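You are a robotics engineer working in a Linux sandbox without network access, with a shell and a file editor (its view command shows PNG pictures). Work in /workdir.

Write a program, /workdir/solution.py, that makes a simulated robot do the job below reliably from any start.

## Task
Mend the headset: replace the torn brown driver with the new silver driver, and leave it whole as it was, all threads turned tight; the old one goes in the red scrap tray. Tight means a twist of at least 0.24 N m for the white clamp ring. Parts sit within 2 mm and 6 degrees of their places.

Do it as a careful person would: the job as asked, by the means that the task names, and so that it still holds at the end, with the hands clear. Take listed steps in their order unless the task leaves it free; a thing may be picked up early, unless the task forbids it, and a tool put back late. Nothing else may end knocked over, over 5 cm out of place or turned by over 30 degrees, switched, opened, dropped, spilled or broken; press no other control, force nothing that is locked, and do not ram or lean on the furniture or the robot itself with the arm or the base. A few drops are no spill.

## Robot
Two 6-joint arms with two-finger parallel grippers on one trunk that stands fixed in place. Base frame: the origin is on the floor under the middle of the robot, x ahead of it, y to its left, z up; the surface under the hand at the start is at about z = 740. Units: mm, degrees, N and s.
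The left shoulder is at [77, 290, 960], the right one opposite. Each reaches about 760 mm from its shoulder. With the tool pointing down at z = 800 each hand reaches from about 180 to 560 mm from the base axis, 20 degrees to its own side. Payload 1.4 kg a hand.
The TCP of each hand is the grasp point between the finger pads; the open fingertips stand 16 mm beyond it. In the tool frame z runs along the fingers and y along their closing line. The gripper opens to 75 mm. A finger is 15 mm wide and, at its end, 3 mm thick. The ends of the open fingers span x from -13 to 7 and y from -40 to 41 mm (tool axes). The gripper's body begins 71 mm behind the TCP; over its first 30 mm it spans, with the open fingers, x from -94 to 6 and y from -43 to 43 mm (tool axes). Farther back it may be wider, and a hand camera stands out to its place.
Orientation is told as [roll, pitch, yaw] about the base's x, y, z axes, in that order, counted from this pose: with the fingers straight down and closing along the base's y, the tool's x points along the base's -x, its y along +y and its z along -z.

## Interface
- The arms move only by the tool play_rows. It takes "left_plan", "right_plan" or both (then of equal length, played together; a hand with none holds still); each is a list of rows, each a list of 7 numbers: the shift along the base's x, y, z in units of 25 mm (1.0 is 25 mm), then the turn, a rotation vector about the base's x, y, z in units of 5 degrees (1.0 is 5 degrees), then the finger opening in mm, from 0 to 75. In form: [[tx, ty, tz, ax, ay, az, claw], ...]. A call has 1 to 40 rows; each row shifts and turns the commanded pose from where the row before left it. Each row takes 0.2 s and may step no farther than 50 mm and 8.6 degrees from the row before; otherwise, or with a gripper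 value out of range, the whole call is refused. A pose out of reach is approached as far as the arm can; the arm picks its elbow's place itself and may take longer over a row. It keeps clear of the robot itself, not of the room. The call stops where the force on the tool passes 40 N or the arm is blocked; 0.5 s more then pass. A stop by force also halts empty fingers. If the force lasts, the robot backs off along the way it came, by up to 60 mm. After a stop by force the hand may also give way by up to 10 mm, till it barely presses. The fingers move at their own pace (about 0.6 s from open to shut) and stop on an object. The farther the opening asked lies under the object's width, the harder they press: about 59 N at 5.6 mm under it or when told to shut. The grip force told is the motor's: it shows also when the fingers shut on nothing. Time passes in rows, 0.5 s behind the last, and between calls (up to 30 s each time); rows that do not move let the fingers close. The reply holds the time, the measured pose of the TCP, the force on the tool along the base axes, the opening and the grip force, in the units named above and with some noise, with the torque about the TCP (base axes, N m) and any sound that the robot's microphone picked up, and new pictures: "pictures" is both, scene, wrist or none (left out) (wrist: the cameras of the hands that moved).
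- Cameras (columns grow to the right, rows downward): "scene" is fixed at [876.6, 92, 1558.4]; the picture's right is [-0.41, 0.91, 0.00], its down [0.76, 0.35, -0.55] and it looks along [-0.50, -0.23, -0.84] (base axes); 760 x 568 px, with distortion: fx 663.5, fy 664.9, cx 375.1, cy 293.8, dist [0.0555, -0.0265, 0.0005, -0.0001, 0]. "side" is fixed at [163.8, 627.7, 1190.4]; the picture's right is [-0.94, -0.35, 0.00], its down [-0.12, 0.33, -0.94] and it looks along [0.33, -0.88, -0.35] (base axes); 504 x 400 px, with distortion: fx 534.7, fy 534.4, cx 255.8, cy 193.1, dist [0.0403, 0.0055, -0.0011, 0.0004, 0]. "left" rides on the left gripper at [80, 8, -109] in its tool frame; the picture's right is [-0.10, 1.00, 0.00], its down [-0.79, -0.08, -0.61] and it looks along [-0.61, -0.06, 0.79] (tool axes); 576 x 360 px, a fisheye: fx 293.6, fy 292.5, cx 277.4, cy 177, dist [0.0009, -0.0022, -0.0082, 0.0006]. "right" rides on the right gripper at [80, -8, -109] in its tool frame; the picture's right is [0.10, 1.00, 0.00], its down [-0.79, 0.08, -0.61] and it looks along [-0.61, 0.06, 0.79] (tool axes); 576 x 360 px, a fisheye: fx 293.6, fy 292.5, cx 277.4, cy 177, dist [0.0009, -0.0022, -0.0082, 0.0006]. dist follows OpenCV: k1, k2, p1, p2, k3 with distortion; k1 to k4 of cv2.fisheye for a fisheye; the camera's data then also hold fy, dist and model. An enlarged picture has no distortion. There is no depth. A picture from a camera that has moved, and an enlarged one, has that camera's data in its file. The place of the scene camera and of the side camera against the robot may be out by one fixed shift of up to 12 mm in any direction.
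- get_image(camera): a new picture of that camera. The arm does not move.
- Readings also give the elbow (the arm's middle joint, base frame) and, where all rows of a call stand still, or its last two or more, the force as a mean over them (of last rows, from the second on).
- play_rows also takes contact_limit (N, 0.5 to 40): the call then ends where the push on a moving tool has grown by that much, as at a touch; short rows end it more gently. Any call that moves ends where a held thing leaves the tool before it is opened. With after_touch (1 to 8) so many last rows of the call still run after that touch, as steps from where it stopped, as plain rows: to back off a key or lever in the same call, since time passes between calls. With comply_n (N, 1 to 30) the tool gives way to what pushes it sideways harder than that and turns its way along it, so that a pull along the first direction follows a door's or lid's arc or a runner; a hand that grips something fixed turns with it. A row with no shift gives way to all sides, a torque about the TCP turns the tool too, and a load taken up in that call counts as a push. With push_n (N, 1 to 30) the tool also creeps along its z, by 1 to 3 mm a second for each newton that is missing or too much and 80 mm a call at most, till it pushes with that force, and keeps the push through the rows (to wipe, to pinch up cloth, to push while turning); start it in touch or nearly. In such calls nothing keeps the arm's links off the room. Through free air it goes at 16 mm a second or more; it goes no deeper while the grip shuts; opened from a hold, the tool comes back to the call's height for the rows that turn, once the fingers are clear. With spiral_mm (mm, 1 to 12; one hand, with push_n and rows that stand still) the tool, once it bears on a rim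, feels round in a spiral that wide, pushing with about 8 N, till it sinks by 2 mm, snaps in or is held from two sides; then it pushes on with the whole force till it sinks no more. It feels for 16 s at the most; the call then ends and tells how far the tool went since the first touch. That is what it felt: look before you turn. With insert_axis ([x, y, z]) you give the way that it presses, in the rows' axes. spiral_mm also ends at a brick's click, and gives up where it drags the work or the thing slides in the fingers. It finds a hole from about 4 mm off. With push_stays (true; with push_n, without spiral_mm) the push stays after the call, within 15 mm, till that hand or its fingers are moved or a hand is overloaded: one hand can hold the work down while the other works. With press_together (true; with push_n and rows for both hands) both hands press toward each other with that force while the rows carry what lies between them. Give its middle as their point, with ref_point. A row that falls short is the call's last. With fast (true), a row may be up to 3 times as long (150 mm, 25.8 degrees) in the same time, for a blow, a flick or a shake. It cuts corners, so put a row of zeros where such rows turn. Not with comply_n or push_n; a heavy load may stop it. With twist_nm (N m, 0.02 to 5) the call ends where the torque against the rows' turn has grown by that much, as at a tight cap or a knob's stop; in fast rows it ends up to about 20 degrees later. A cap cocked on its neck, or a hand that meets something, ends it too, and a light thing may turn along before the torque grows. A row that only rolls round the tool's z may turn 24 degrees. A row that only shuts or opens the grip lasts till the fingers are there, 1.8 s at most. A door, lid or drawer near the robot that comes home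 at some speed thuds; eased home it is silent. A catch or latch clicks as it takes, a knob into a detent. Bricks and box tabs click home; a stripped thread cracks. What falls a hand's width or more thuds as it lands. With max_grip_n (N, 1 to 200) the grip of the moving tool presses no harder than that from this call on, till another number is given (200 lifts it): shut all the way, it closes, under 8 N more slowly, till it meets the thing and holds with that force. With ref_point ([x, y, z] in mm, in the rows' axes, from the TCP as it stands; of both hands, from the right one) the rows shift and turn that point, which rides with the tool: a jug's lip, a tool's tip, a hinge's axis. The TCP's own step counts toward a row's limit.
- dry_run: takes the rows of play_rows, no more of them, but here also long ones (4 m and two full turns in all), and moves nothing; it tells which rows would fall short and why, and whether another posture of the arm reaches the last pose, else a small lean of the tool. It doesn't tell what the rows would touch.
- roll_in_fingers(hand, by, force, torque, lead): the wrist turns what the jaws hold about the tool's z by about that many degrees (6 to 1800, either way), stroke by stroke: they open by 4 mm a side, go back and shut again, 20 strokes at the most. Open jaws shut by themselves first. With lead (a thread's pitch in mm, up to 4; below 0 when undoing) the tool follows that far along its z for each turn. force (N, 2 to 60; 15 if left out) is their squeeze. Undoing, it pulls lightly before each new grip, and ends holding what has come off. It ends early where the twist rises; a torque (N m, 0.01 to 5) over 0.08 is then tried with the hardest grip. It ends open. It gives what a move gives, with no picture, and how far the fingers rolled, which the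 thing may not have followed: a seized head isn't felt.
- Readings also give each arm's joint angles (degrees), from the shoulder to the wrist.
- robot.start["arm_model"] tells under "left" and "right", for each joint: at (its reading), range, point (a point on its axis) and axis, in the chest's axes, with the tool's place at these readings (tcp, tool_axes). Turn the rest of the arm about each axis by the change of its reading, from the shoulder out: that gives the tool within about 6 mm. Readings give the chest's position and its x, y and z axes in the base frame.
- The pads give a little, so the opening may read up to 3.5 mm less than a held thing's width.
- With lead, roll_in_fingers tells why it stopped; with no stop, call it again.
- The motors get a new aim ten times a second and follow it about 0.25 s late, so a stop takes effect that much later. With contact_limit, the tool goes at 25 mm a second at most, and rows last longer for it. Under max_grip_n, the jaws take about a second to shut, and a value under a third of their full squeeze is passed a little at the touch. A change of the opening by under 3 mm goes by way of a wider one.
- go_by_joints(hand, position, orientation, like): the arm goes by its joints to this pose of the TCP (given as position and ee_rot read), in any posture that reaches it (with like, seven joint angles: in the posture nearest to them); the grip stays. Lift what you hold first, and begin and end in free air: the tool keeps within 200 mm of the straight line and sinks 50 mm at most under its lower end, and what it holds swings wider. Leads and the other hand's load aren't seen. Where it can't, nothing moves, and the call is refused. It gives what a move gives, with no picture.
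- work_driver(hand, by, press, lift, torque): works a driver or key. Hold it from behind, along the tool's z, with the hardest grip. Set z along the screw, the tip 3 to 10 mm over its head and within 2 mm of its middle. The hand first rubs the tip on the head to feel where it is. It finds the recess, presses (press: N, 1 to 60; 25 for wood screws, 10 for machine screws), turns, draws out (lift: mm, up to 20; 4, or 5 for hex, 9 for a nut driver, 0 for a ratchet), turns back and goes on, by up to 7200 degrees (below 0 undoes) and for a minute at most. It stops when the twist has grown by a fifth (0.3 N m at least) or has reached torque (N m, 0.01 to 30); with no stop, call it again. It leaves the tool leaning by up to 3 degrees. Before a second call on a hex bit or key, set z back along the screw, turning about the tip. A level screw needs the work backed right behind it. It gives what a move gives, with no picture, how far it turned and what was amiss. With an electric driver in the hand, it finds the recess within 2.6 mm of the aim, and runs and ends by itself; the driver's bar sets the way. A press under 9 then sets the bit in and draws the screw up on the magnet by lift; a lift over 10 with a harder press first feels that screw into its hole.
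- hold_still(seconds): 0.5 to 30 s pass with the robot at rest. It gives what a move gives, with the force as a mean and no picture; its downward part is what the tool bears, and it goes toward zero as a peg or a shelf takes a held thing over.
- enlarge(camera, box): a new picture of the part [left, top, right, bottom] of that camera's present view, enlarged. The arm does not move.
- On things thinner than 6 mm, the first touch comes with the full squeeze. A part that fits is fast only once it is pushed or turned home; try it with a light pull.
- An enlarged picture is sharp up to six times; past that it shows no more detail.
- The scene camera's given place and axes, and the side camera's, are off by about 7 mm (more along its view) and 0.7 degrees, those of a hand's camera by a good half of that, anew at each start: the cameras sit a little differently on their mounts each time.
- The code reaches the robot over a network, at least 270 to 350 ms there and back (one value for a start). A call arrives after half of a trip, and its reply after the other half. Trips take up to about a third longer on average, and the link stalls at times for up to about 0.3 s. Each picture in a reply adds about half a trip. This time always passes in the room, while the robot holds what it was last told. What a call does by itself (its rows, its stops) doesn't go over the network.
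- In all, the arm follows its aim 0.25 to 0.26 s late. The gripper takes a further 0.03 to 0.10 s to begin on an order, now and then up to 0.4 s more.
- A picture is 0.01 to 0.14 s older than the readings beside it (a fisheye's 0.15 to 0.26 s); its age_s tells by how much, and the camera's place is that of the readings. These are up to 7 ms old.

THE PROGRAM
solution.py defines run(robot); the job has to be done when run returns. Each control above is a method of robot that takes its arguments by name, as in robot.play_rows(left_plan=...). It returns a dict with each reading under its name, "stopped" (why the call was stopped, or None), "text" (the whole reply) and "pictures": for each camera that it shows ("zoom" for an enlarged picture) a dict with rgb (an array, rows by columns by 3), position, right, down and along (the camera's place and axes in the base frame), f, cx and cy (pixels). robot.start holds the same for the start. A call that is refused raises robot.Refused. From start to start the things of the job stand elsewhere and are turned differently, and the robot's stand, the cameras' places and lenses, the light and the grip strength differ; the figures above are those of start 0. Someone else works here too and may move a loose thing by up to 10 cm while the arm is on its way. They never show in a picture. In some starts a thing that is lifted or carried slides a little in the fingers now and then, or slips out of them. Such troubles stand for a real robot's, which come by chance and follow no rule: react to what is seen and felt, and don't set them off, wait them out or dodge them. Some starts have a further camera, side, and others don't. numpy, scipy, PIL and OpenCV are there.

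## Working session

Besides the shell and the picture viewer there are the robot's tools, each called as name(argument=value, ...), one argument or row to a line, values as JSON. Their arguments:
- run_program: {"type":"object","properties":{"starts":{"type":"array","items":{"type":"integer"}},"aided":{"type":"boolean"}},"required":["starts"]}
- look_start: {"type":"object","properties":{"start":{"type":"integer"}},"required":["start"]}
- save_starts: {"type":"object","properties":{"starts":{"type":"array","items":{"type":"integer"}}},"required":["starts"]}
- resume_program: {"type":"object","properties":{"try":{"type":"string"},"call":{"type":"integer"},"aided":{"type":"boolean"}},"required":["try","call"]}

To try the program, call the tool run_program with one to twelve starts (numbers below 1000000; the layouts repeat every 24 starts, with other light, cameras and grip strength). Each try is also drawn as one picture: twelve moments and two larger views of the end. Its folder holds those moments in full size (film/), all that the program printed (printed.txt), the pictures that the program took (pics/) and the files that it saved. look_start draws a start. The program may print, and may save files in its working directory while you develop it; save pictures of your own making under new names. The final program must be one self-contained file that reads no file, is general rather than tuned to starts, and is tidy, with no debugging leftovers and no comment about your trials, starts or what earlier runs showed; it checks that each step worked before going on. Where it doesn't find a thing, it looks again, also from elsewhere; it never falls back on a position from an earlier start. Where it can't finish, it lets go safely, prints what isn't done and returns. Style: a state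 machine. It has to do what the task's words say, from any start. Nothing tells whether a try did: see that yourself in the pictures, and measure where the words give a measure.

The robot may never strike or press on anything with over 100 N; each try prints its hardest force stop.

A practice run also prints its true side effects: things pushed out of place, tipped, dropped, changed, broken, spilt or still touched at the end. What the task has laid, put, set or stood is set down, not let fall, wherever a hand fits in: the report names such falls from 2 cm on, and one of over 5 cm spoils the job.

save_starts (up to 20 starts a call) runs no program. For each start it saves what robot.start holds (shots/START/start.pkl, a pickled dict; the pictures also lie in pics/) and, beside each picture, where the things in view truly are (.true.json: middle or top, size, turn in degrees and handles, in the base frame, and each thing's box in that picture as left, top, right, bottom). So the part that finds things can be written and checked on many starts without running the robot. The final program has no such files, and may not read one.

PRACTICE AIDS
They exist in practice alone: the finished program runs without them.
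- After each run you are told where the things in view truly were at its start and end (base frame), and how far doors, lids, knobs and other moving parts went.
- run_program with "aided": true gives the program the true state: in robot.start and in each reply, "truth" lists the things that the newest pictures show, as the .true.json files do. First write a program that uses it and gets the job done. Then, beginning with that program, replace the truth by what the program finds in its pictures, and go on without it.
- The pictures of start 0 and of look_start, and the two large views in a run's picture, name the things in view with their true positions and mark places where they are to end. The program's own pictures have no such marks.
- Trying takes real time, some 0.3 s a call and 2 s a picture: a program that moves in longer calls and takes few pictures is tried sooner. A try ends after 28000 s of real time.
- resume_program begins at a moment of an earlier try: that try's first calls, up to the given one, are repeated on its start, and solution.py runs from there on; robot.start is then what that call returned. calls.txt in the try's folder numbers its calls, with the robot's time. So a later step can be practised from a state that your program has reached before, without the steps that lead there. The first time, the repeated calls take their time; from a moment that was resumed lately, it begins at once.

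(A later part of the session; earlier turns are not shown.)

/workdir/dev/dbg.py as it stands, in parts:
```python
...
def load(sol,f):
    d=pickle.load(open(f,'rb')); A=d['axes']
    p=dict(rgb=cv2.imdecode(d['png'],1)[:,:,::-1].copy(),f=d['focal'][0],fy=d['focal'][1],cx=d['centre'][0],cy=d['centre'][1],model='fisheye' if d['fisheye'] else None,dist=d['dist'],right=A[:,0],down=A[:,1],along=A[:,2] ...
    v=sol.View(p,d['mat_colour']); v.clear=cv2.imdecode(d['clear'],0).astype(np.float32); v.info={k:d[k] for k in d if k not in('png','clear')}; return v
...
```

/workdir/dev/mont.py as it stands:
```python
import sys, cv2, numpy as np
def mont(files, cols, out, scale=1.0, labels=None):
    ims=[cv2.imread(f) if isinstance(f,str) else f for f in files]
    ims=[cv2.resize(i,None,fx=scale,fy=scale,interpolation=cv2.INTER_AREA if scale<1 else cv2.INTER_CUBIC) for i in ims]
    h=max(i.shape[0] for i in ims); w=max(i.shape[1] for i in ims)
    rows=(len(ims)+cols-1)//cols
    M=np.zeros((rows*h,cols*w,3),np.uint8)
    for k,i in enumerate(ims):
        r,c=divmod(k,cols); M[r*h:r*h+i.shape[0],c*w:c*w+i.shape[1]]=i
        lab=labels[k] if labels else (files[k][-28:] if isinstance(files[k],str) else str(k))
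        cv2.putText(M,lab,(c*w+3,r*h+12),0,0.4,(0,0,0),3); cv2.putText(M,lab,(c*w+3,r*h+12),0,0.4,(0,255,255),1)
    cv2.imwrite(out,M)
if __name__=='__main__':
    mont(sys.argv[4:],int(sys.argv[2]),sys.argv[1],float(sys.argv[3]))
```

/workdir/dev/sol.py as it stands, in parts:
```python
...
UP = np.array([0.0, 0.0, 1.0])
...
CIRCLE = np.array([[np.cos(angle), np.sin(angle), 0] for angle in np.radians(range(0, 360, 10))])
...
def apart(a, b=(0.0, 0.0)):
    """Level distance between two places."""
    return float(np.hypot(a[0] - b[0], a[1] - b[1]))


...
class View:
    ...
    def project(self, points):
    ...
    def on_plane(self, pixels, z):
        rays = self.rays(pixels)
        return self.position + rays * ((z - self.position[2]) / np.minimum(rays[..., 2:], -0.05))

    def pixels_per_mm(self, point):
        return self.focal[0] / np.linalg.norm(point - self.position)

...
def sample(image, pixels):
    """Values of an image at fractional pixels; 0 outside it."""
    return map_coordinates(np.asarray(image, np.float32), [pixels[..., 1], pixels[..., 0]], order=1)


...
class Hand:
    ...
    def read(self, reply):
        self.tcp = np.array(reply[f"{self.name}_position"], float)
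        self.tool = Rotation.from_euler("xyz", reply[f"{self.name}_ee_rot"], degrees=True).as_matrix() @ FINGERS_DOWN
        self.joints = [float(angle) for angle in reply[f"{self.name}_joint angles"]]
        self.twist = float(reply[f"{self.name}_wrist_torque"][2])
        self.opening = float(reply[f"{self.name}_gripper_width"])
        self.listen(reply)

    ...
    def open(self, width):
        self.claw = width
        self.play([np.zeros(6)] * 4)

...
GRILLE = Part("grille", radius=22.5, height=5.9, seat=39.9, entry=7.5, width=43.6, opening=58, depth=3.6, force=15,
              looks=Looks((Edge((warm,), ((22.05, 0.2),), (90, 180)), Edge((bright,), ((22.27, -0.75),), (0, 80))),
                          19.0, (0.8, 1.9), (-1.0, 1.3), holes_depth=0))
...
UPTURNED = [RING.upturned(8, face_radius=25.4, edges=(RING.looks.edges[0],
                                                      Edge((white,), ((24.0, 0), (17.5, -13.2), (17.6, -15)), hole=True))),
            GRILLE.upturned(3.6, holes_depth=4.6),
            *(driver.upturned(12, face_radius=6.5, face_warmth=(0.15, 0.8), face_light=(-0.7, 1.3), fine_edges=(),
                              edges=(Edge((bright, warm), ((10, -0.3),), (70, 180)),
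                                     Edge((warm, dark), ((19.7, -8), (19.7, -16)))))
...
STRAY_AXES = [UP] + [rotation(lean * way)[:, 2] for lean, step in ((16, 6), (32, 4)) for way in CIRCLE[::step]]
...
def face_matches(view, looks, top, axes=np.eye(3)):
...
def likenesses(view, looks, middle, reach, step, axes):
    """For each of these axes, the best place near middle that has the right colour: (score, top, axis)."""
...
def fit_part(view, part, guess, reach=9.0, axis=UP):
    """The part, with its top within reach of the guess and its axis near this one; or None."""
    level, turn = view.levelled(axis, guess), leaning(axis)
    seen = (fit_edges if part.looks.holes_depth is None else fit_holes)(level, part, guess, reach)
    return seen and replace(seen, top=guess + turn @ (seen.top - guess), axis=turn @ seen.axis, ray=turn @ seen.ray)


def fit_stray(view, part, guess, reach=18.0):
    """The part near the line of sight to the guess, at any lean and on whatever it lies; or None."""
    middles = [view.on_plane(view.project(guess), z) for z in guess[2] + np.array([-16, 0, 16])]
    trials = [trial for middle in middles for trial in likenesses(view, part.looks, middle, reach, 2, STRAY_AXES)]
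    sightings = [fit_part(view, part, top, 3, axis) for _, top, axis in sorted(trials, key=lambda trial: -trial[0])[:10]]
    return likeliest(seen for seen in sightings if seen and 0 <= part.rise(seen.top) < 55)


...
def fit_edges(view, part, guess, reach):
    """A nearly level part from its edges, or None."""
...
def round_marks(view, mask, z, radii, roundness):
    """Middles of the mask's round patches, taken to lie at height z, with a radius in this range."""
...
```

```bash
cd /workdir/dev; sed -n 480,944p src/d_job.py
```

```text
                break
        hand.open(PRY_OPENING)
        hand.rise_to(PAD.seat + 8, pace=6)

    def cup_stays(self, hand, part):
        """Whether the cup has stayed in its nest now that the part is lifted."""
        hand.look()
        view, lift = self.see_cup(hand)
        if part is not PAD:
            return lift is not None and lift < 1.5
        grille = fit_part(view, GRILLE, at(self.cup, GRILLE.seat + 2))
        return grille is None or grille.top[2] < GRILLE.seat + 2.8

    def take_off(self, part):
        """Lift a part off the cup; tells whether it came."""
        hand, was_loose = self.worker, not self.pad_fast
        hand.claw = 45 if part in DRIVERS else part.opening
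        axes = self.hover_over_cup(part, aside=part.aside)
        sightings = [self.see_on_cup(hand, part)]
        if sightings[0] is None:
            self.lose(part, self.cup, "is not seen on the cup")

        def see():
            seen = sightings.pop() if sightings else self.see_on_cup(hand, part)
            if seen is None:
                raise Setback(f"the {part.name} is out of sight")
            if part is PAD:
                self.cup = at(seen.top, 0)
            seated = part is not PAD and seen.lean < 4 and apart(seen.at_height(part.seat), self.cup) < 1.5
            return seen.at_height(part.seat) if seated else seen.top

        def snapped():
            return part is PAD and was_loose and self.pad_fast

        grip = self.close_on(hand, part, see, axes, self.tilt, part.depth, tolerance=1.2 if part in DRIVERS else 2.5)
        gripped = hand.tip
        if part is PAD:
            hand.nudge(2 * UP, -3 * hand.ahead)
        hand.ease_up(7 if part is PAD else 4, until=snapped)
        came = not snapped() and self.cup_stays(hand, part)
        if part is PAD:
            self.heard.append("pop" if came else "snap")
        if came:
            hand.grip = grip
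            self.on_cup.remove(part)
            return True
        if part is PAD:
            hand.look()
            self.see_held(hand, grip)
            gripped = at(self.nest, PAD.seat) - axes @ grip.offset
            hand.align(gripped, axes)
            hand.centre(gripped, 1.5)
        hand.descend(gripped - 2 * UP, stall=20)
        self.let_go(hand, part.opening, part.seat + 14)
        return False

    @staticmethod
    def let_go(hand, opening, height):
        hand.relax()
        hand.grip = None
        hand.open(min(opening, FULL_OPENING))
        hand.rise_to(height, pace=6)

    # -- carrying

    def carry(self, hand, top, yaw, above):
        """Bring the held part over the place for its top, passing over the headset."""
        grip = hand.grip
        axes = attitude(yaw, grip.tilt)
        offset = axes @ grip.offset
        over = max([HEADSET_HEIGHT, *(part.seat for part in self.on_cup)])
        self.rest(self.other(hand))
        hand.hover(top - offset + (above + grip.droop) * UP, axes, over + 8 + grip.part.height + grip.droop - offset[2])
        if not hand.holds:
            raise Setback(f"the {grip.part.name} has slipped")
        return axes

    @staticmethod
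    def hide_held(hand):
        part, top = hand.grip.part, hand.tip + hand.axes @ hand.grip.offset
        hand.view.hide(np.vstack([top + (part.radius + 4) * CIRCLE + z * UP for z in (3, -part.height - 3)]))

    def lower_and_release(self, hand, top, axes):
        """Stand the held part where its top is to be and let go of it."""
        grip, part = hand.grip, hand.grip.part
        goal = top + grip.droop * UP - axes @ grip.offset
        hand.align(goal, axes)
        hand.descend(goal, above=9)
        hand.look()
        hand.descend(goal - 0.5 * UP, stall=4)
        if hand.tip[2] > goal[2] + 6:
            hand.look()
            self.see_held(hand, grip)
        self.room.mark(top, part.radius + 3, False)
        reached = hand.tip + hand.axes @ grip.offset
        if reached[2] > top[2] + grip.droop + 6:
            raise Setback(f"something lies under the {part.name}")
        (self.lost if part.upright else self.places)[part.kind] = at(reached, top[2])
        self.let_go(hand, part.opening - 2, top[2] + 18)

    def put_down(self, hand, cost, allowed=lambda place: True):
        """Set the held part down on the bare spot that costs least."""
        part, tilt = hand.grip.part, hand.grip.tilt
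        wanted = part.aside + part.opening / 2 + 10
        for _ in range(4):
            spot = self.room.spot(part.radius + 7, wanted, cost,
                                  lambda place: hand.reaches_out(at(place, part.height), tilt) and allowed(place))
            top, room = at(spot, part.height), self.room.clearance(spot)
            axes = self.carry(hand, top, hand.outward(spot), above=28)
            self.hide_held(hand)
            self.room.revise(hand.view, spot, wanted)
            if self.room.clearance(spot) >= min(room, wanted - 8):
                return self.lower_and_release(hand, top, axes)
        raise Setback(f"no spot stays free for the {part.name}")

    def park(self, hand):
        """Set the held part down near the cup, on the hand's own side."""
        side = np.sign(hand.pivot[1] - self.other(hand).pivot[1])
        self.put_down(hand, lambda place: apart(place, self.cup) + 0.5 * max(apart(place, hand.pivot), 280)
                      + 300 * (side * (place[1] - self.cup[1]) < 60))

    def pass_on(self, hand, taker, tilt):
        """Set the held part down where the taker reaches it with this tilt, and neither arm has to stretch."""
        part, start = hand.grip.part, hand.tip
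        self.put_down(hand, lambda place: max(apart(place, each.pivot) for each in self.hands) + 0.3 * apart(place, start),
                      lambda place: taker.reaches_out(at(place, part.height + 15), tilt))

    def fetch(self, hand, part, least_tilt, most_tilt, depth):
        """Take up a loose part with a tilt in this range; it is first moved nearer if need be."""
        top = self.find(part)
        if hand.least_tilt(top) > most_tilt:
            self.survey()
            bearer, tilt = self.nearest_hand(top)
            self.pick_up(bearer, part, tilt, max(part.depth, 0.4 * part.height))
            self.pass_on(bearer, hand, least_tilt)
            top = self.find(part)
        self.pick_up(hand, part, max(least_tilt, hand.least_tilt(top)), depth)

    # -- putting together

    def put_on(self, part, rise=0.0):
        """Fetch a part, lower it onto the cup and let go of it."""
        hand = self.worker
        self.fetch(hand, part, self.tilt, max(self.tilt, MOST_SEATING_TILT), part.depth)
        if part in DRIVERS and not 2 < (hand.axes @ hand.grip.offset)[2] < 6:
            self.places[part] = hand.tip + hand.axes @ hand.grip.offset
            self.let_go(hand, part.opening, TRAVEL_HEIGHT)
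            raise Setback("the fingers sit too deep or too high on the driver")

        def goal():
            self.see_cup(hand)
            self.see_held(hand, hand.grip)
            if hand.grip.lean > 4.5:
                raise Setback(f"the {part.name} does not sit level in the fingers")
            return at(self.cup, part.seat + rise) - axes @ hand.grip.offset

        for _ in range(3):
            axes = self.carry(hand, at(self.cup, part.seat + rise), hand.outward(self.cup), above=part.entry + 20)
            aim = goal()
            hand.align(aim, axes)
            hand.descend(aim, above=part.entry + 5)
            hand.look()
            aim = goal()
            hand.descend(aim, above=part.entry)
            hand.look()
            hand.centre(aim, 1.5 if part is PAD else 0.8)
            hand.descend(aim, stall=5)
            hand.look()
            goal()
            if self.is_down_on_cup(hand):
                return self.leave_on_cup(hand)
        raise Setback(f"the {part.name} does not go down into its place")

    def is_down_on_cup(self, hand):
        """Whether the held part is in its place.  Lifted from there, ring and pad might take the headset along."""
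        part, top = hand.grip.part, hand.tip + hand.axes @ hand.grip.offset
        across, above = {PAD: (5, 6), RING: (4, THREAD_RISE + 2.4)}.get(part, (1.6, 2.4))
        return apart(top, self.cup) < across and top[2] < part.seat + above

    def leave_on_cup(self, hand):
        part = hand.grip.part
        self.on_cup.add(part)
        self.let_go(hand, part.width + (20 if part is PAD else 9), part.seat + 18)

    def seating(self, part, yaw=0):
        """How far a part on the cup is from its seat, in mm and in degrees."""
        self.worker.claw = FULL_OPENING
        self.hover_over_cup(part, yaw)
        seen = self.see_on_cup(self.worker, part)
        if seen is None:
            self.lose(part, self.cup, "is not seen on the cup")
        return np.array([apart(seen.at_height(part.seat), self.cup), seen.lean])

    def press_pad(self, yaw):
        """Push the pad home with both open fingers on its crest."""
        hand = self.worker
        hand.claw = 72
        axes = self.hover_over_cup(PAD, yaw)
        goal = at(self.cup, PAD.seat - 10)
        hand.align(goal, axes)
        hand.descend(goal, stall=4)
        for _ in range(3):
            hand.nudge(-9 * UP, pace=3)
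        hand.rise_to(PAD.seat + 12)

    def stroke_span(self):
        """How far to either side of straight outward the worker can turn over the cup."""
        hand, tip = self.worker, at(self.cup, RING.seat - RING.depth)
        spans = range(80, 10, -10)
        return next((span for span in spans if all(hand.reaches(tip, hand.outward(tip) + side * span, self.tilt, 25)
                                                   for side in (-1, 1))), 20)

    def stroke(self, direction, step, done=lambda: False):
        """Grip the ring and turn it by one stroke of the wrist, or until done(); gives the angle."""
        hand, span = self.worker, self.stroke_span()
        hand.claw = RING.opening
        axes = self.hover_over_cup(RING, -direction * span)
        if self.see_on_cup(hand, RING) is None:
            raise Setback("the clamp ring is not seen on the cup")
        goal = at(self.cup, RING.seat - RING.depth + 1)
        hand.align(goal, axes)
        hand.descend(goal, above=RING.depth + 6)
        hand.look()
        hand.centre(goal, 2.5)
        hand.descend(goal, stall=4)
        if hand.tip[2] > goal[2] + 3 or apart(hand.tip, goal) > 4:
            raise Setback("the fingers do not get round the clamp ring")
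        hand.relax()
        hand.shut(40)
        if abs(hand.opening - RING.width) > 3:
            raise Setback(f"the fingers read {hand.opening:.1f} mm on the clamp ring")
        start = hand.yaw
        hand.nudge(-10 * UP, pace=5)
        count = int(np.ceil(2 * span / step))
        with suppress(GripLost):
            for _ in range(count):
                hand.nudge(np.zeros(3), direction * 2 * span / count * UP)
                if done():
                    break
        angle = abs(wrap(hand.yaw - start))
        self.let_go(hand, RING.opening, RING.seat + 12)
        return angle


# ---------------------------------------------------------------- the job

class Job(Bench):
    """The state machine: each state does a step, checks it and returns the next state.

    A state that meets a setback is followed by the state recover, and then taken up again.
    """

    TRIES = 10

    def __init__(self, robot):
        super().__init__(robot)
        self.interrupted = None
        self.tries = Counter()
        self.unscrewed, self.to_unscrew = 0.0, THREAD_TURN
        self.done = {"take the torn driver out": False, "put the torn driver in the tray": False,
                     "fit the new driver": False, "fit the grille": False,
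                     "tighten the clamp ring": False, "fit the ear pad": False}

    def run(self):
        state = self.get_bearings
        while state is not None:
            name = state.__name__.replace("_", " ")
            self.tries[name] += 1
            if self.tries[name] > self.TRIES:
                print(f"Giving up at: {name}")
                break
            try:
                print(name)
                state = state()
            except (Setback, self.robot.Refused) as setback:
                print(f"  setback: {setback}")
                self.interrupted = self.interrupted if state == self.recover else state
                state = self.recover
        for hand in self.hands if self.located else ():
            self.withdraw(hand)
        missing = [step for step, done in self.done.items() if not done]
        print("Not done: " + "; ".join(missing) if missing else "The headset is mended.")

    def empty(self, hand):
        """Set down what a hand still holds, open it and lift it clear."""
        if hand.grip and not hand.holds:
            self.lost[hand.grip.part.kind], hand.grip = hand.tip, None
        if hand.grip and self.is_down_on_cup(hand):
            self.leave_on_cup(hand)
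        if hand.grip:
            self.park(hand)
        height = STRAY_HEIGHT if self.lost else TRAVEL_HEIGHT
        if hand.tip[2] < height - 2:
            self.let_go(hand, max(hand.claw, hand.opening + 10), height)

    def withdraw(self, hand):
        """Leave the hand empty and clear of the work; what finds no spot is lowered where it is."""
        with suppress(Setback, self.robot.Refused):
            self.empty(hand)
        with suppress(Setback, self.robot.Refused):
            if hand.grip:
                hand.descend(at(hand.tip, 0), stall=4)
                self.let_go(hand, hand.grip.part.opening, STRAY_HEIGHT)
            self.rest(hand)

    # -- states

    def recover(self):
        for hand in self.hands if self.located else ():
            self.empty(hand)
        if OLD_DRIVER in self.lost and self.tray and self.tray_is_filled():
            del self.lost[OLD_DRIVER]
            self.interrupted = self.check_tray
        for part in list(self.lost):
            self.retrieve(part)
        del self.tries["recover"]
        return self.interrupted

    def get_bearings(self):
        if not self.located:
            self.locate_hands()
        for hand in self.hands:
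            self.rest(hand)
        for hand in self.hands:
            if hand.look():
                self.room.add(hand.view)
        self.square_up()
        pad = first(self.spy(hand, PAD, PAD.seat, HEADSET_LOOKS) for hand in self.overviews(np.zeros(3)))
        if pad is None:
            raise Setback("the headset is not to be seen")
        self.cup = at(pad, 0)
        self.worker, self.tilt = self.nearest_hand(at(self.cup, 35))
        self.helper = self.other(self.worker)
        return self.loosen_pad

    def loosen_pad(self):
        for _ in range(4):
            if PAD in self.on_cup and self.pad_fast:
                self.pry_pad()
        return self.take_pad_off

    def remove(self, part):
        """Take a part off the cup and set it aside, unless it is off; tells whether it is off now."""
        if part in self.on_cup and self.take_off(part):
            self.park(self.worker)
        return part not in self.on_cup

    def take_pad_off(self):
        return self.unscrew_ring if self.remove(PAD) else self.loosen_pad

    def unscrew_ring(self):
        while RING in self.on_cup and self.unscrewed < self.to_unscrew:
            self.unscrewed += max(self.stroke(+1, 180), 20)
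        return self.take_ring_off

    def take_ring_off(self):
        if self.remove(RING):
            return self.fit_grille if self.done["fit the new driver"] else self.take_grille_off
        self.to_unscrew = self.unscrewed + 100
        return self.unscrew_ring

    def take_grille_off(self):
        if not self.remove(GRILLE):
            raise Setback("the grille sticks")
        return self.take_old_driver_out

    def take_old_driver_out(self):
        if OLD_DRIVER in self.on_cup:
            if not self.take_off(OLD_DRIVER):
                raise Setback("the torn driver sticks")
            self.pass_on(self.worker, self.helper, MOST_SEATING_TILT)
        self.done["take the torn driver out"] = True
        return self.scrap_old_driver

    def scrap_old_driver(self):
        self.find_tray()
        height = (TRAY_FLOOR + OLD_DRIVER.height) * UP
        hand, tilt = self.nearest_hand(self.tray.middle + height)
        self.fetch(hand, OLD_DRIVER, tilt, tilt + 14, 0.4 * OLD_DRIVER.height)
        for _ in range(3):
            middle = self.tray.middle
            axes = self.carry(hand, middle + height, hand.outward(middle), above=34)
            self.hide_held(hand)
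            tray = find_tray(hand.view)
            if tray is None:
                break
            self.tray = tray
            if apart(tray.middle, middle) < 10:
                self.lower_and_release(hand, tray.middle + height, axes)
                return self.check_tray
        raise Setback("the scrap tray is no longer where it was")

    def check_tray(self):
        if self.tray_is_filled():
            self.done["put the torn driver in the tray"] = True
            return self.fit_new_driver
        self.places.pop(OLD_DRIVER, None)
        self.lost[OLD_DRIVER], self.interrupted = self.tray.middle, self.scrap_old_driver
        return self.recover

    def fit(self, part, limits, rise=0.0):
        """Put a part on the cup unless it sits there; one that sits badly is taken off again.

        A ring that does not come off has taken the thread, and is judged when it has been tightened.
        """
        if part not in self.on_cup:
            self.put_on(part, rise)
        misfit = self.seating(part)
        if np.any(misfit > limits) and (self.remove(part) or part is not RING):
            raise Setback(f"the {part.name} sat {misfit[0]:.1f} mm and {misfit[1]:.1f} degrees off its seat")

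    def fit_new_driver(self):
        self.fit(NEW_DRIVER, limits=(1.6, 3.5))
        self.done["fit the new driver"] = True
        return self.fit_grille

    def fit_grille(self):
        self.fit(GRILLE, limits=(2.0, 2.5))
        self.done["fit the grille"] = True
        return self.set_ring_on

    def set_ring_on(self):
        self.fit(RING, limits=(THREAD_RISE + 3, 5), rise=THREAD_RISE)
        return self.tighten_ring

    def tighten_ring(self):
        hand, twists, turned = self.worker, [], 0.0

        def tight():
            running = np.clip(np.median(twists), 0.05, 0.35) if twists else 0.15
            return bool(twists) and twists[-1] > running + TIGHT_TWIST

        def feel():
            twists.append(hand.twist)
            return tight()

        if RING not in self.on_cup:
            return self.set_ring_on
        while not tight() and turned < 1400:
            turned += max(self.stroke(-1, 40 if turned < 420 else 10, feel), 20)
        if tight() and np.all(self.seating(RING) < (1.6, 3)):
            self.done["tighten the clamp ring"] = True
            return self.fit_pad
        print("  the clamp ring has not gone down tight; it is taken off again")
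        self.unscrewed, self.to_unscrew = 0.0, min(turned, THREAD_TURN) + 100
        return self.unscrew_ring

    def fit_pad(self):
        if PAD not in self.on_cup:
            self.put_on(PAD)
        for yaw in (0, 45, -45):
            if not self.pad_fast:
                self.press_pad(yaw)
        if not self.pad_fast and self.remove(PAD):
            raise Setback("the ear pad has not gone home")
        if not any(np.all(self.seating(PAD, yaw) < (2.5, 3)) for yaw in (0, 30, -30)):
            self.pry_pad()
            self.remove(PAD)
            raise Setback("the ear pad sat askew")
        self.done["fit the ear pad"] = True
        return None


def run(robot):
    Job(robot).run()
```

```bash
cd /workdir/dev; cat t_fit.py; cat dbg.py; tail -30 ../runs/051_start49/log.txt | cut -c1-220
```

```text
import sol,dbg,sys,numpy as np,cv2,re
from sol import *
from mont import mont
src=open('sol.py').read()
i=src.index('def likenesses'); j=src.index('def round_marks')
code=src[i:j].replace("    if quality < ","    LAST.append([quality,place,axes,rows,np.abs(fit.fun[:-5])<1,face_matches(view, part.looks, place, axes),view])\n    if quality < ")
LAST=[]; exec(code)
def test(part,files,stray=False,reach=9,cols=4):
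    ims=[]
    for f in files:
        f,g=f if isinstance(f,tuple) else (f,None)
        v=dbg.load(sol,f'/workdir/runs/{f}.pkl'); g=v.info['point']+4*UP if g is None else np.array(g,float)
        LAST[:]=[]; r=fit_stray(v,part,g,reach) if stray else fit_part(v,part,g,reach); im=v.rgb.copy()
        print(f,r and (r.top,round(r.lean,1),round(r.quality,2)),end=' ')
        if LAST:
            q,place,axes,rows,ok,face,v=max(LAST,key=lambda l:l[0]); print('| best',round(q,2),face,place,rotation_vector(axes),len(rows),end='')
            for r,o in zip(rows,ok):
                cv2.circle(im,tuple(np.round(r[3:5]).astype(int)),2,(0,255,0) if o else (255,0,0),-1)
                cv2.circle(im,tuple(np.round(v.project(place+r[:3]@axes.T)).astype(int)),1,(0,0,255),-1)
        print(); ims.append(im[:,:,::-1])
    mont(ims,min(cols,len(ims)),'m.png',0.8,[f[0] if isinstance(f,tuple) else f for f in files])
if __name__=='__main__': test(eval(sys.argv[1]),sys.argv[2:])
"""development hooks: log calls and keep the posed views"""
import pickle,numpy as np,cv2,time
np.set_printoptions(precision=1,suppress=True,linewidth=220)
class Count:
    def __init__(s,robot,n=0): s._r=robot; s.n=n; s.start=robot.start; s.Refused=robot.Refused; s.last=robot.start; s.truth={}
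    def __getattr__(s,k):
        f=getattr(s._r,k)
        def g(**a):
            s.n+=1; r=f(**a); s.last=r
            if 'heard' in r.get('text',''): print(f'    [{s.n}] HEARD',repr(r.get('heard')))
            if r.get('stopped'): print(f'    [{s.n}] STOPPED',r['stopped'])
            if 'reach' in r.get('text','') or r.get('stopped'): print('    TEXT',r['text'].replace('\n',' | ')[:1200])
            for t in r.get('truth') or []: s.truth[t['name']]=(s.n,t)
            return r
        return g
def keep(v,name,**extra):
    d={k:getattr(v,k) for k in ('focal','centre','fisheye','dist','axes','position','mat_colour')}; d.update(extra)
    d['png']=cv2.imencode('.png',v.rgb[:,:,::-1])[1]; d['clear']=cv2.imencode('.png',v.clear.astype(np.uint8))[1]; pickle.dump(d,open(name+'.pkl','wb'))
def load(sol,f):
    d=pickle.load(open(f,'rb')); A=d['axes']
    p=dict(rgb=cv2.imdecode(d['png'],1)[:,:,::-1].copy(),f=d['focal'][0],fy=d['focal'][1],cx=d['centre'][0],cy=d['centre'][1],model='fisheye' if d['fisheye'] else None,dist=d['dist'],right=A[:,0],down=A[:,1],along=A[:,2],position=d['position'])
    v=sol.View(p,d['mat_colour']); v.clear=cv2.imdecode(d['clear'],0).astype(np.float32); v.info={k:d[k] for k in d if k not in('png','clear')}; return v
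def install(sol,verbose=True):
    H=sol.Hand; look,zoom,desc,loc=H.look,H.zoom,H.descend,H.localise; grid=sol.fit_mat_grid; ns=[]
    def grid2(v,w): r=grid(v,w); ns.append(r[1]); return r
    def rp(s): return sol.Rotation.from_matrix(s.axes@sol.FINGERS_DOWN).as_euler('xyz',degrees=True)
    def loc2(s,v,**k):
        old=s.tip; ns.clear(); ok=loc(s,v,**k)
        if verbose or not ok: print(f"    [{s.robot.n}] look {s.name[0]} {'' if ok else 'FAILED' if s.over_mat else 'side'} tip={s.tip} rpy={rp(s)} jump={s.tip-old} n={ns} w={s.opening}")
        keep(s.view,f'v{s.robot.n:04d}w',tip=s.tip,tool=s.axes,opening=s.opening); return ok
    def zoom2(s,p,r):
        v=zoom(s,p,r); keep(v,f'v{s.robot.n:04d}z',tip=s.tip,tool=s.axes,opening=s.opening,point=np.array(p)); return v
    def desc2(s,g,*a,**k):
        n=s.robot.n; ok=desc(s,g,*a,**k)
        if verbose: print(f"    [{s.robot.n}] descend {a} {k} ok={ok} steps={s.robot.n-n} tip-goal={s.tip-g}")
        return ok
    shut=H.shut; fp=sol.fit_part; fc=sol.fit_cup
    def shut2(s,f):
        t=s.tip; shut(s,f); print(f"    [{s.robot.n}] shut {f} w={s.opening} moved={s.tip-t} lag={s.lag}")
    def fp2(v,part,g,*a,**k):
        r=fp(v,part,g,*a,**k)
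        if len(a)<2: show('',part,g,r)
        return r
    fs=sol.fit_stray
    def fs2(v,part,g,*a):
        t=time.time(); r=fs(v,part,g,*a); show(f'* {time.time()-t:.0f}s',part,g,r); return r
    sol.fit_stray=fs2; sol.Bench.close_on.__defaults__=(2.5,fp2)
    def show(tag,part,g,r):
        print(f"      fit{tag} {part.name}: guess={np.array(g)}",f"top={r.top} at_h={r.at_height(g[2])} lean={r.lean:.1f}{f'@{sol.heading(r.axis):.0f}'*(r.lean>4)} q={r.quality:.2f}" if r else None)
    def fc2(v,g):
        r=fc(v,g); print("      cup",r); return r
    stroke=sol.Bench.stroke
    def stroke2(s,d,step,done=lambda:False):
        tw=[]
        def done2(): tw.append(round(s.worker.twist,2)); return done()
        a=stroke(s,d,step,done2); print(f'    [{s.robot.n}] stroke {d} angle={a:.0f} twists={tw}'); return a
    sol.Bench.stroke=stroke2
    def look2(s):
        n=s.robot.n; r=look(s)
        if s.robot.n>n+1: print(f'    [{s.robot.n}] relook x{s.robot.n-n}')
        return r
    H.look=look2
    H.shut=shut2; sol.fit_part=fp2; sol.fit_cup=fc2
    H.localise,H.zoom,H.descend=loc2,zoom2,desc2; sol.fit_mat_grid=grid2
class Tee:
    """full log to a file; only the states and setbacks to the console"""
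    def __init__(s,out,name): s.out=out; s.f=open(name,'w'); s.buf=''
    def write(s,t):
        s.f.write(t); s.f.flush(); s.buf+=t
        while '\n' in s.buf:
            l,s.buf=s.buf.split('\n',1)
            if not l.startswith('    '): s.out.write(l+'\n')
    def flush(s): s.out.flush()
    def close(s): s.f.close()
STATES='recover get_bearings loosen_pad take_pad_off unscrew_ring take_ring_off take_grille_off take_old_driver_out scrap_old_driver check_tray fit_new_driver fit_grille set_ring_on tighten_ring undo_ring fit_pad'.split()
PARTS='PAD RING GRILLE OLD_DRIVER NEW_DRIVER'.split()
def save_job(sol,job,f):
    class P(pickle.Pickler):
        def persistent_id(s,o):
            if isinstance(o,Count): return 'robot'
            if isinstance(o,sol.Part): return next((k for k in PARTS if getattr(sol,k) is o),None) or 'U%d'%[u.upright for u in sol.UPTURNED].index(o.upright)
            if isinstance(o,sol.View): return 'view'
    gb=job.__dict__.pop('get_bearings',None)
    P(open(f,'wb')).dump(job)
def load_job(sol,f,rb):
    class U(pickle.Unpickler):
        def persistent_load(s,k): return rb if k=='robot' else None if k=='view' else sol.UPTURNED[int(k[1])] if k[0]=='U' else getattr(sol,k)
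    job=U(open(f,'rb')).load()
    for h in job.hands: h.read(rb.start) if f'{h.name}_position' in rb.start else None
    job.__dict__.setdefault('tried',[])
    for h in job.hands: h.side=1 if h.name=='left' else -1; h.over_mat=True
    return job
def hook_states(sol):
    import functools
    def wrap(name):
        f=getattr(sol.Job,name)
        @functools.wraps(f)
        def g(s):
            save_job(sol,s,f'job_{s.robot.n:04d}_{name}.pk'); print(f'    == {name} at call {s.robot.n}, t={s.robot.last.get("t")}, real {time.strftime("%H:%M:%S")}'); return f(s)
        setattr(sol.Job,name,g)
    for n in STATES:
        if hasattr(sol.Job,n): wrap(n)
def main(sol,robot,resume=None,body=None):
    import sys,glob,traceback
    out=sys.stdout; sys.stdout=Tee(out,'log.txt'); install(sol); hook_states(sol)
    try:
        if resume is None: sol.run(Count(robot))
        else:
            f=glob.glob(f'/workdir/runs/{resume[0]}/job_{resume[1]:04d}_*.pk')[-1]; rb=Count(robot,resume[1]); job=load_job(sol,f,rb)
            if body: body(job)
            else: job.get_bearings=getattr(job,f.split('job_')[1][5:-3]); job.run()
    finally: sys.stdout.close(); sys.stdout=out

def inject(sol,p,seed=None):
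    """practice only: let the held part go at a random point of a carry"""
    rng=np.random.default_rng(seed); play=sol.Hand.play
    def play2(s,steps,**o):
        if s.grip and s.claw==0 and len(steps)>=4 and sol.apart(np.sum(steps,0))>50 and rng.random()<p:
            k=int(rng.integers(0,max(1,len(steps)-3))); st=steps[:k+4]; part=s.grip.part
            rows=[[*(x[:3]/25).tolist(),*(x[3:]/5).tolist(),0.0 if i<k else part.width+12] for i,x in enumerate(st)]
            s.read(s.robot.play_rows(**{f'{s.name}_plan':rows})); s.regain_aim(); s.claw=0
            r=play(s,[np.zeros(6)]*6,pictures='both')
            names={'ear pad':'pad','clamp ring':'ring','grille':'grille','torn driver':'driver','new driver':'driver'}
            print(f'  INJECTED drop of {part.name} in row {k}/{len(steps)} at call {s.robot.n}')
            for t in r.get('truth') or []:
                if names[part.name] in t['name']: print('    TRUTH',{k:v for k,v in t.items() if k not in('box','handles')})
            raise sol.GripLost('injected')
        return play(s,steps,**o)
    sol.Hand.play=play2
      fit clamp ring: guess=[-149.8  316.3  222.2] top=[-150.1  316.4  222.4] at_h=[-149.9  316.3  222.2] lean=8.0@-3 q=0.82
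    [690] look l  tip=[-47.3 220.9  35.3] rpy=[ -0.6 -22.4  -2.4] jump=[1.6 0.4 1.9] n=[223] w=52.2
    [694] descend () {'above': 9} ok=True steps=3 tip-goal=[-0.5  0.8  8.4]
    [695] look l  tip=[-50.4 219.9  17.3] rpy=[  0.3 -21.9  -2.2] jump=[ 0.5 -0.7  0.2] n=[178] w=52.2
    [700] descend () {'stall': 4} ok=True steps=5 tip-goal=[-0.3 -0.5 -0.5]
  ok
TEST grille
    [706] look l  tip=[ 64.8 208.6  35. ] rpy=[  0.5 -12.7  -3.4] jump=[ 0.5  3.2 -0.1] n=[234] w=58.4
      fit grille: guess=[ 60.6 204.    5.9] top=[ 60.  204.5   5.7] at_h=[ 59.8 204.5   5.9] lean=0.2 q=1.00
      fit grille: guess=[ 59.8 204.5   5.9] top=[ 60.1 204.5   5.7] at_h=[ 59.9 204.5   5.9] lean=0.2 q=1.00
    [715] descend () {'above': 12.6} ok=True steps=4 tip-goal=[ 1.6 -0.7 13. ]
    [716] look l  tip=[ 62.8 204.3  15.1] rpy=[ -0.1 -12.   -4. ] jump=[0.  0.4 0. ] n=[225] w=58.4
      fit grille: guess=[ 59.9 204.5   5.9] top=[ 60.  204.4   5.7] at_h=[ 59.8 204.5   5.9] lean=0.3 q=1.00
    [718] descend () {'above': 7.1} ok=True steps=1 tip-goal=[-0.1 -0.1  8.5]
    [724] descend () {'stall': 3} ok=True steps=6 tip-goal=[ 0.7  0.  -0.3]
    [727] shut 15 w=43.8 moved=[ 0.   0.7 -0.1] lag=[1.5 2.1 4. ]
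    [728] look l  tip=[ 61.8 204.2   2.2] rpy=[ -0.1 -12.   -4.2] jump=[-0.3 -0.9 -0.2] n=[216] w=43.8
      fit grille: guess=[ 59.8 204.5   5.9] top=[ 59.9 204.3   5.8] at_h=[ 59.8 204.3   5.9] lean=0.2 q=1.00
    [736] look r side tip=[ 0.7 -7.5 79.9] rpy=[  0.1 -22.1 -65.9] jump=[0. 0. 0.] n=[] w=63.7
      fit* 6s upturned grille: guess=[ 0.  0. 38.] top=[ 1.5 -0.2 29.9] at_h=[-2.1  5.8 38. ] lean=4.9@-13 q=1.00
      fit* 5s upturned grille: guess=[ 1.5 -0.2 29.9] top=[ 1.7 -0.4 30.3] at_h=[ 1.9 -0.7 29.9] lean=4.6@-12 q=1.00
    [746] descend () {'above': 13.6} ok=True steps=6 tip-goal=[-0.2 -1.3 13.6]
    [747] look r side tip=[ 2.1 -3.  39.2] rpy=[ -4.3 -18.4 -64.1] jump=[0. 0. 0.] n=[] w=63.7
      fit* 5s upturned grille: guess=[ 1.7 -0.4 30.3] top=[ 3.1 -0.3 30.7] at_h=[ 3.3 -0.8 30.3] lean=4.2@-24 q=0.84
    [750] descend () {'above': 8.1} ok=True steps=2 tip-goal=[-0.7 -0.2  8.8]
    [754] descend () {'stall': 3} ok=True steps=4 tip-goal=[-0.4  0.7  0. ]
    [756] shut 15 w=43.0 moved=[-0.3  0.2 -0.2] lag=[ 0.2 -6.5  0.5]
    [757] look r side tip=[ 3.  -0.9 26.4] rpy=[ -4.2 -18.  -64.2] jump=[0. 0. 0.] n=[] w=43.0
      fit* 3s upturned grille: guess=[ 3.1 -0.3 30.7] None
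  SETBACK the upturned grille has moved in the fingers
```

```bash
cd /workdir/dev; cat > t_u.py <<'E'
import sol,dbg,numpy as np,cv2
from sol import *
v=dbg.load(sol,'/workdir/runs/051_start49/v0758z.pkl'); P=UPTURNED[1]; g=np.array([3.1,-0.3,30.7])
print(fit_part(v,P,g,9))
middles=[v.on_plane(v.project(g), z) for z in g[2]+np.array([-16,0,16])]
tr=[t for m in middles for t in likenesses(v,P.looks,m,9,2,STRAY_AXES)]
print(len(tr)); 
for t in sorted(tr,key=lambda t:-t[0])[:10]: print(t, fit_part(v,P,t[1],3,t[2]))
print(face_matches(v,P.looks,g))
px=v.project(g+19*CIRCLE); print(np.round(sample(v.warmth,px),2),np.round(sample(v.light,px),2))
E
python3 t_u.py
```

```text
None
20
(np.float32(0.66845065), array([ 13.9, -25. ,  14.7]), array([0., 0., 1.])) None
(np.float32(0.6198936), array([ 10. , -21. ,  14.1]), array([-0.2,  0.1,  1. ])) None
(np.float32(0.5963398), array([ 2.1, -1.3, 30.7]), array([0., 0., 1.])) None
(np.float32(0.54029036), array([  9.9, -19. ,  14.4]), array([0. , 0.3, 1. ])) None
(np.float32(0.53734124), array([-9.7, 10.7, 44.2]), array([ 0. , -0.3,  1. ])) None
(np.float32(0.48791897), array([ 0.1, 18.5, 44.9]), array([ 0.2, -0.1,  1. ])) None
(np.float32(0.43052554), array([ 9.7, -9.1, 27.8]), array([ 0.2, -0.1,  1. ])) None
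(np.float32(0.42301774), array([-1.8,  0.8, 29.6]), array([-0.2, -0.1,  1. ])) None
(np.float32(0.41868278), array([  6.1, -20.5,  16.5]), array([0.2, 0.5, 0.8])) None
(np.float32(0.3822879), array([ 15.3, -15.1,  16.7]), array([-0.5, -0.1,  0.8])) None
True
[1.7 1.9 2.  1.9 1.4 1.3 1.2 1.2 1.2 1.1 1.1 1.1 1.1 1.1 1.1 1.  0.9 0.8 0.9 1.  1.3 1.6 1.9 1.8 1.6 1.5 1.3 1.1 0.5 0.8 1.2 1.2 1.3 1.4 1.5 1.6] [-0.4 -0.4 -0.5 -0.7 -0.5 -0.2 -0.1 -0.1 -0.1  0.1  0.2  0.1  0.2  0.2  0.2 -0.  -0.2 -0.2 -0.4 -0.4 -0.5 -0.7 -0.7 -0.5 -0.3 -0.2  0.   0.6  0.7  0.7  0.3 -0.  -0.2 -0.4 -0.5 -0.4]
```

```bash
cd /workdir/dev; cat > t_u.py <<'E'
import sol,dbg,numpy as np,cv2
from sol import *
from mont import mont
v=dbg.load(sol,'/workdir/runs/051_start49/v0758z.pkl'); P=UPTURNED[1]; g=np.array([3.1,-0.3,30.7])-4.6*UP
face = cv2.medianBlur(v.rgb, int(10 * v.pixels_per_mm(g)) | 1)
contrast = np.abs(np.log((cv2.GaussianBlur(v.rgb, (0, 0), 1) + 8.0) / (face + 8.0))).max(2)
ims=[]
for least in (0.2,0.4,0.7):
    for r in (0.2,0.3,0.4):
        print(least,r,len(round_marks(v,contrast>least,g[2],(1.1,3.0),r)))
    ims.append(np.dstack([(contrast>least)*255]*3).astype(np.uint8))
mont(ims,3,'m.png',0.8,['a','b','c'])
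print(fit_edges(v,P,g+4.6*UP,9))
E
python3 t_u.py
```

```text
0.2 0.2 10
0.2 0.3 19
0.2 0.4 23
0.4 0.2 8
0.4 0.3 24
0.4 0.4 28
0.7 0.2 7
0.7 0.3 19
0.7 0.4 25
Sighting(part=Part(name='upturned grille', radius=22.5, height=5.9, seat=39.9, entry=7.5, width=43.6, opening=58, depth=3.6, force=15, looks=Looks(edges=(Edge(measures=(<function warm at 0x7f2d84942020>,), circles=((22.05, 0.2),), arc=(90, 180), hole=False), Edge(measures=(<function bright at 0x7f2d84943e20>,), circles=((22.27, -0.75),), arc=(0, 80), hole=False)), face_radius=19.0, face_warmth=(0.8, 1.9), face_light=(-1.0, 1.3), fine_edges=(), holes_depth=4.6), aside=0.0, upright=Part(name='grille', radius=22.5, height=5.9, seat=39.9, entry=7.5, width=43.6, opening=58, depth=3.6, force=15, looks=Looks(edges=(Edge(measures=(<function warm at 0x7f2d84942020>,), circles=((22.05, 0.2),), arc=(90, 180), hole=False), Edge(measures=(<function bright at 0x7f2d84943e20>,), circles=((22.27, -0.75),), arc=(0, 80), hole=False)), face_radius=19.0, face_warmth=(0.8, 1.9), face_light=(-1.0, 1.3), fine_edges=(), holes_depth=0), aside=0.0, upright=None)), top=array([ 1. ,  4.3, 33.5]), axis=array([0., 0., 1.]), ray=array([ 0.4, -0.7, -0.6]), quality=np.float64(0.82))
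```

View /workdir/dev/m.png

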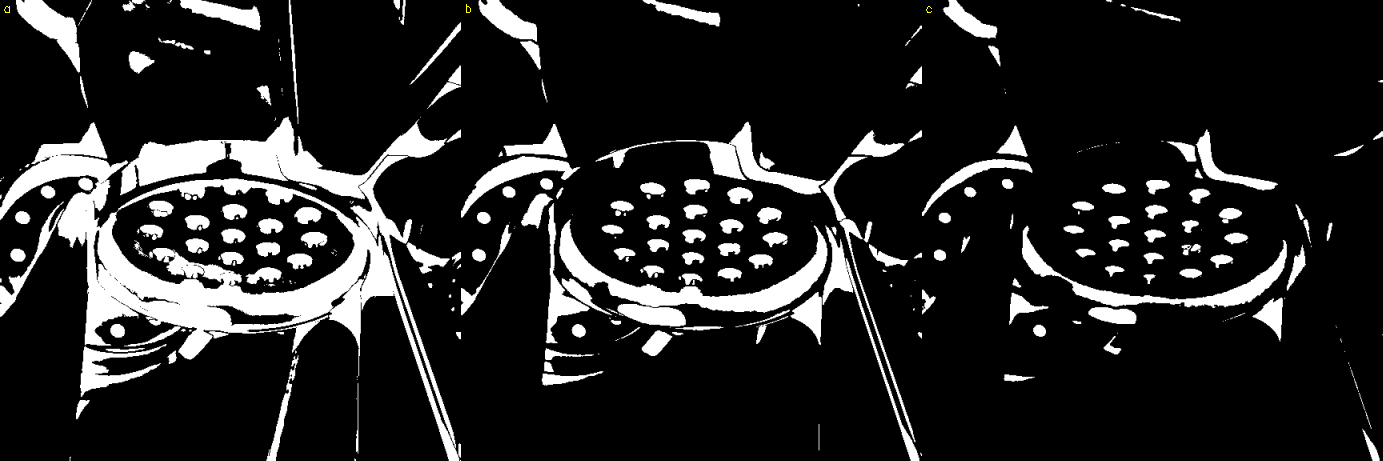

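```bash
cd /workdir/dev; cat > t_u.py <<'E'
import sol,dbg,numpy as np,cv2,glob,re,os
from sol import *
rm=sol.round_marks
def use(r): sol.round_marks=lambda v,m,z,radii,ro: rm(v,m,z,radii,r)
v=dbg.load(sol,'/workdir/runs/051_start49/v0758z.pkl'); P=UPTURNED[1]; g=np.array([3.1,-0.3,30.7])
use(0.3); r=fit_stray(v,P,g,9); print(r and (r.top,r.lean,r.quality))
rows=[]
for d in sorted(glob.glob('/workdir/runs/045_*')):
    fs=sorted(glob.glob(d+'/v*z.pkl'))
    gs=[np.array(list(map(float,m.split()))) for m in re.findall(r'fit grille: guess=\[([^\]]*)\]',open(d+'/log.txt').read())]
    k=0
    for f in fs[::2]:
        v=dbg.load(sol,f); p=v.info['point']
        c=[g for g in gs if apart(g,p)<0.2 and abs(g[2]-p[2]-4)<0.2]
        if not c: continue
        out=[]
        for ro in (0.2,0.3):
            use(ro); out.append(fit_part(v,GRILLE,c[0],9))
        a,b=out
        if a and b: rows.append([np.linalg.norm(a.top-b.top),abs(a.lean-b.lean),a.quality,b.quality])
        elif a or b: print(f[-24:],a and a.quality,b and b.quality)
rows=np.array(rows); np.set_printoptions(precision=2); print(len(rows),np.percentile(rows,[0,10,50,90,100],axis=0))
E
time python3 t_u.py
```

```text
(array([ 3. ,  0.1, 31.8]), 4.505851029254234, np.float64(0.8947368421052632))
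30 [[0.   0.   0.74 0.79]
 [0.   0.   0.84 0.89]
 [0.   0.   1.   1.  ]
 [0.1  0.14 1.   1.  ]
 [1.04 0.23 1.   1.  ]]
real	0m46.072s
user	0m41.374s
sys	0m1.041s
```

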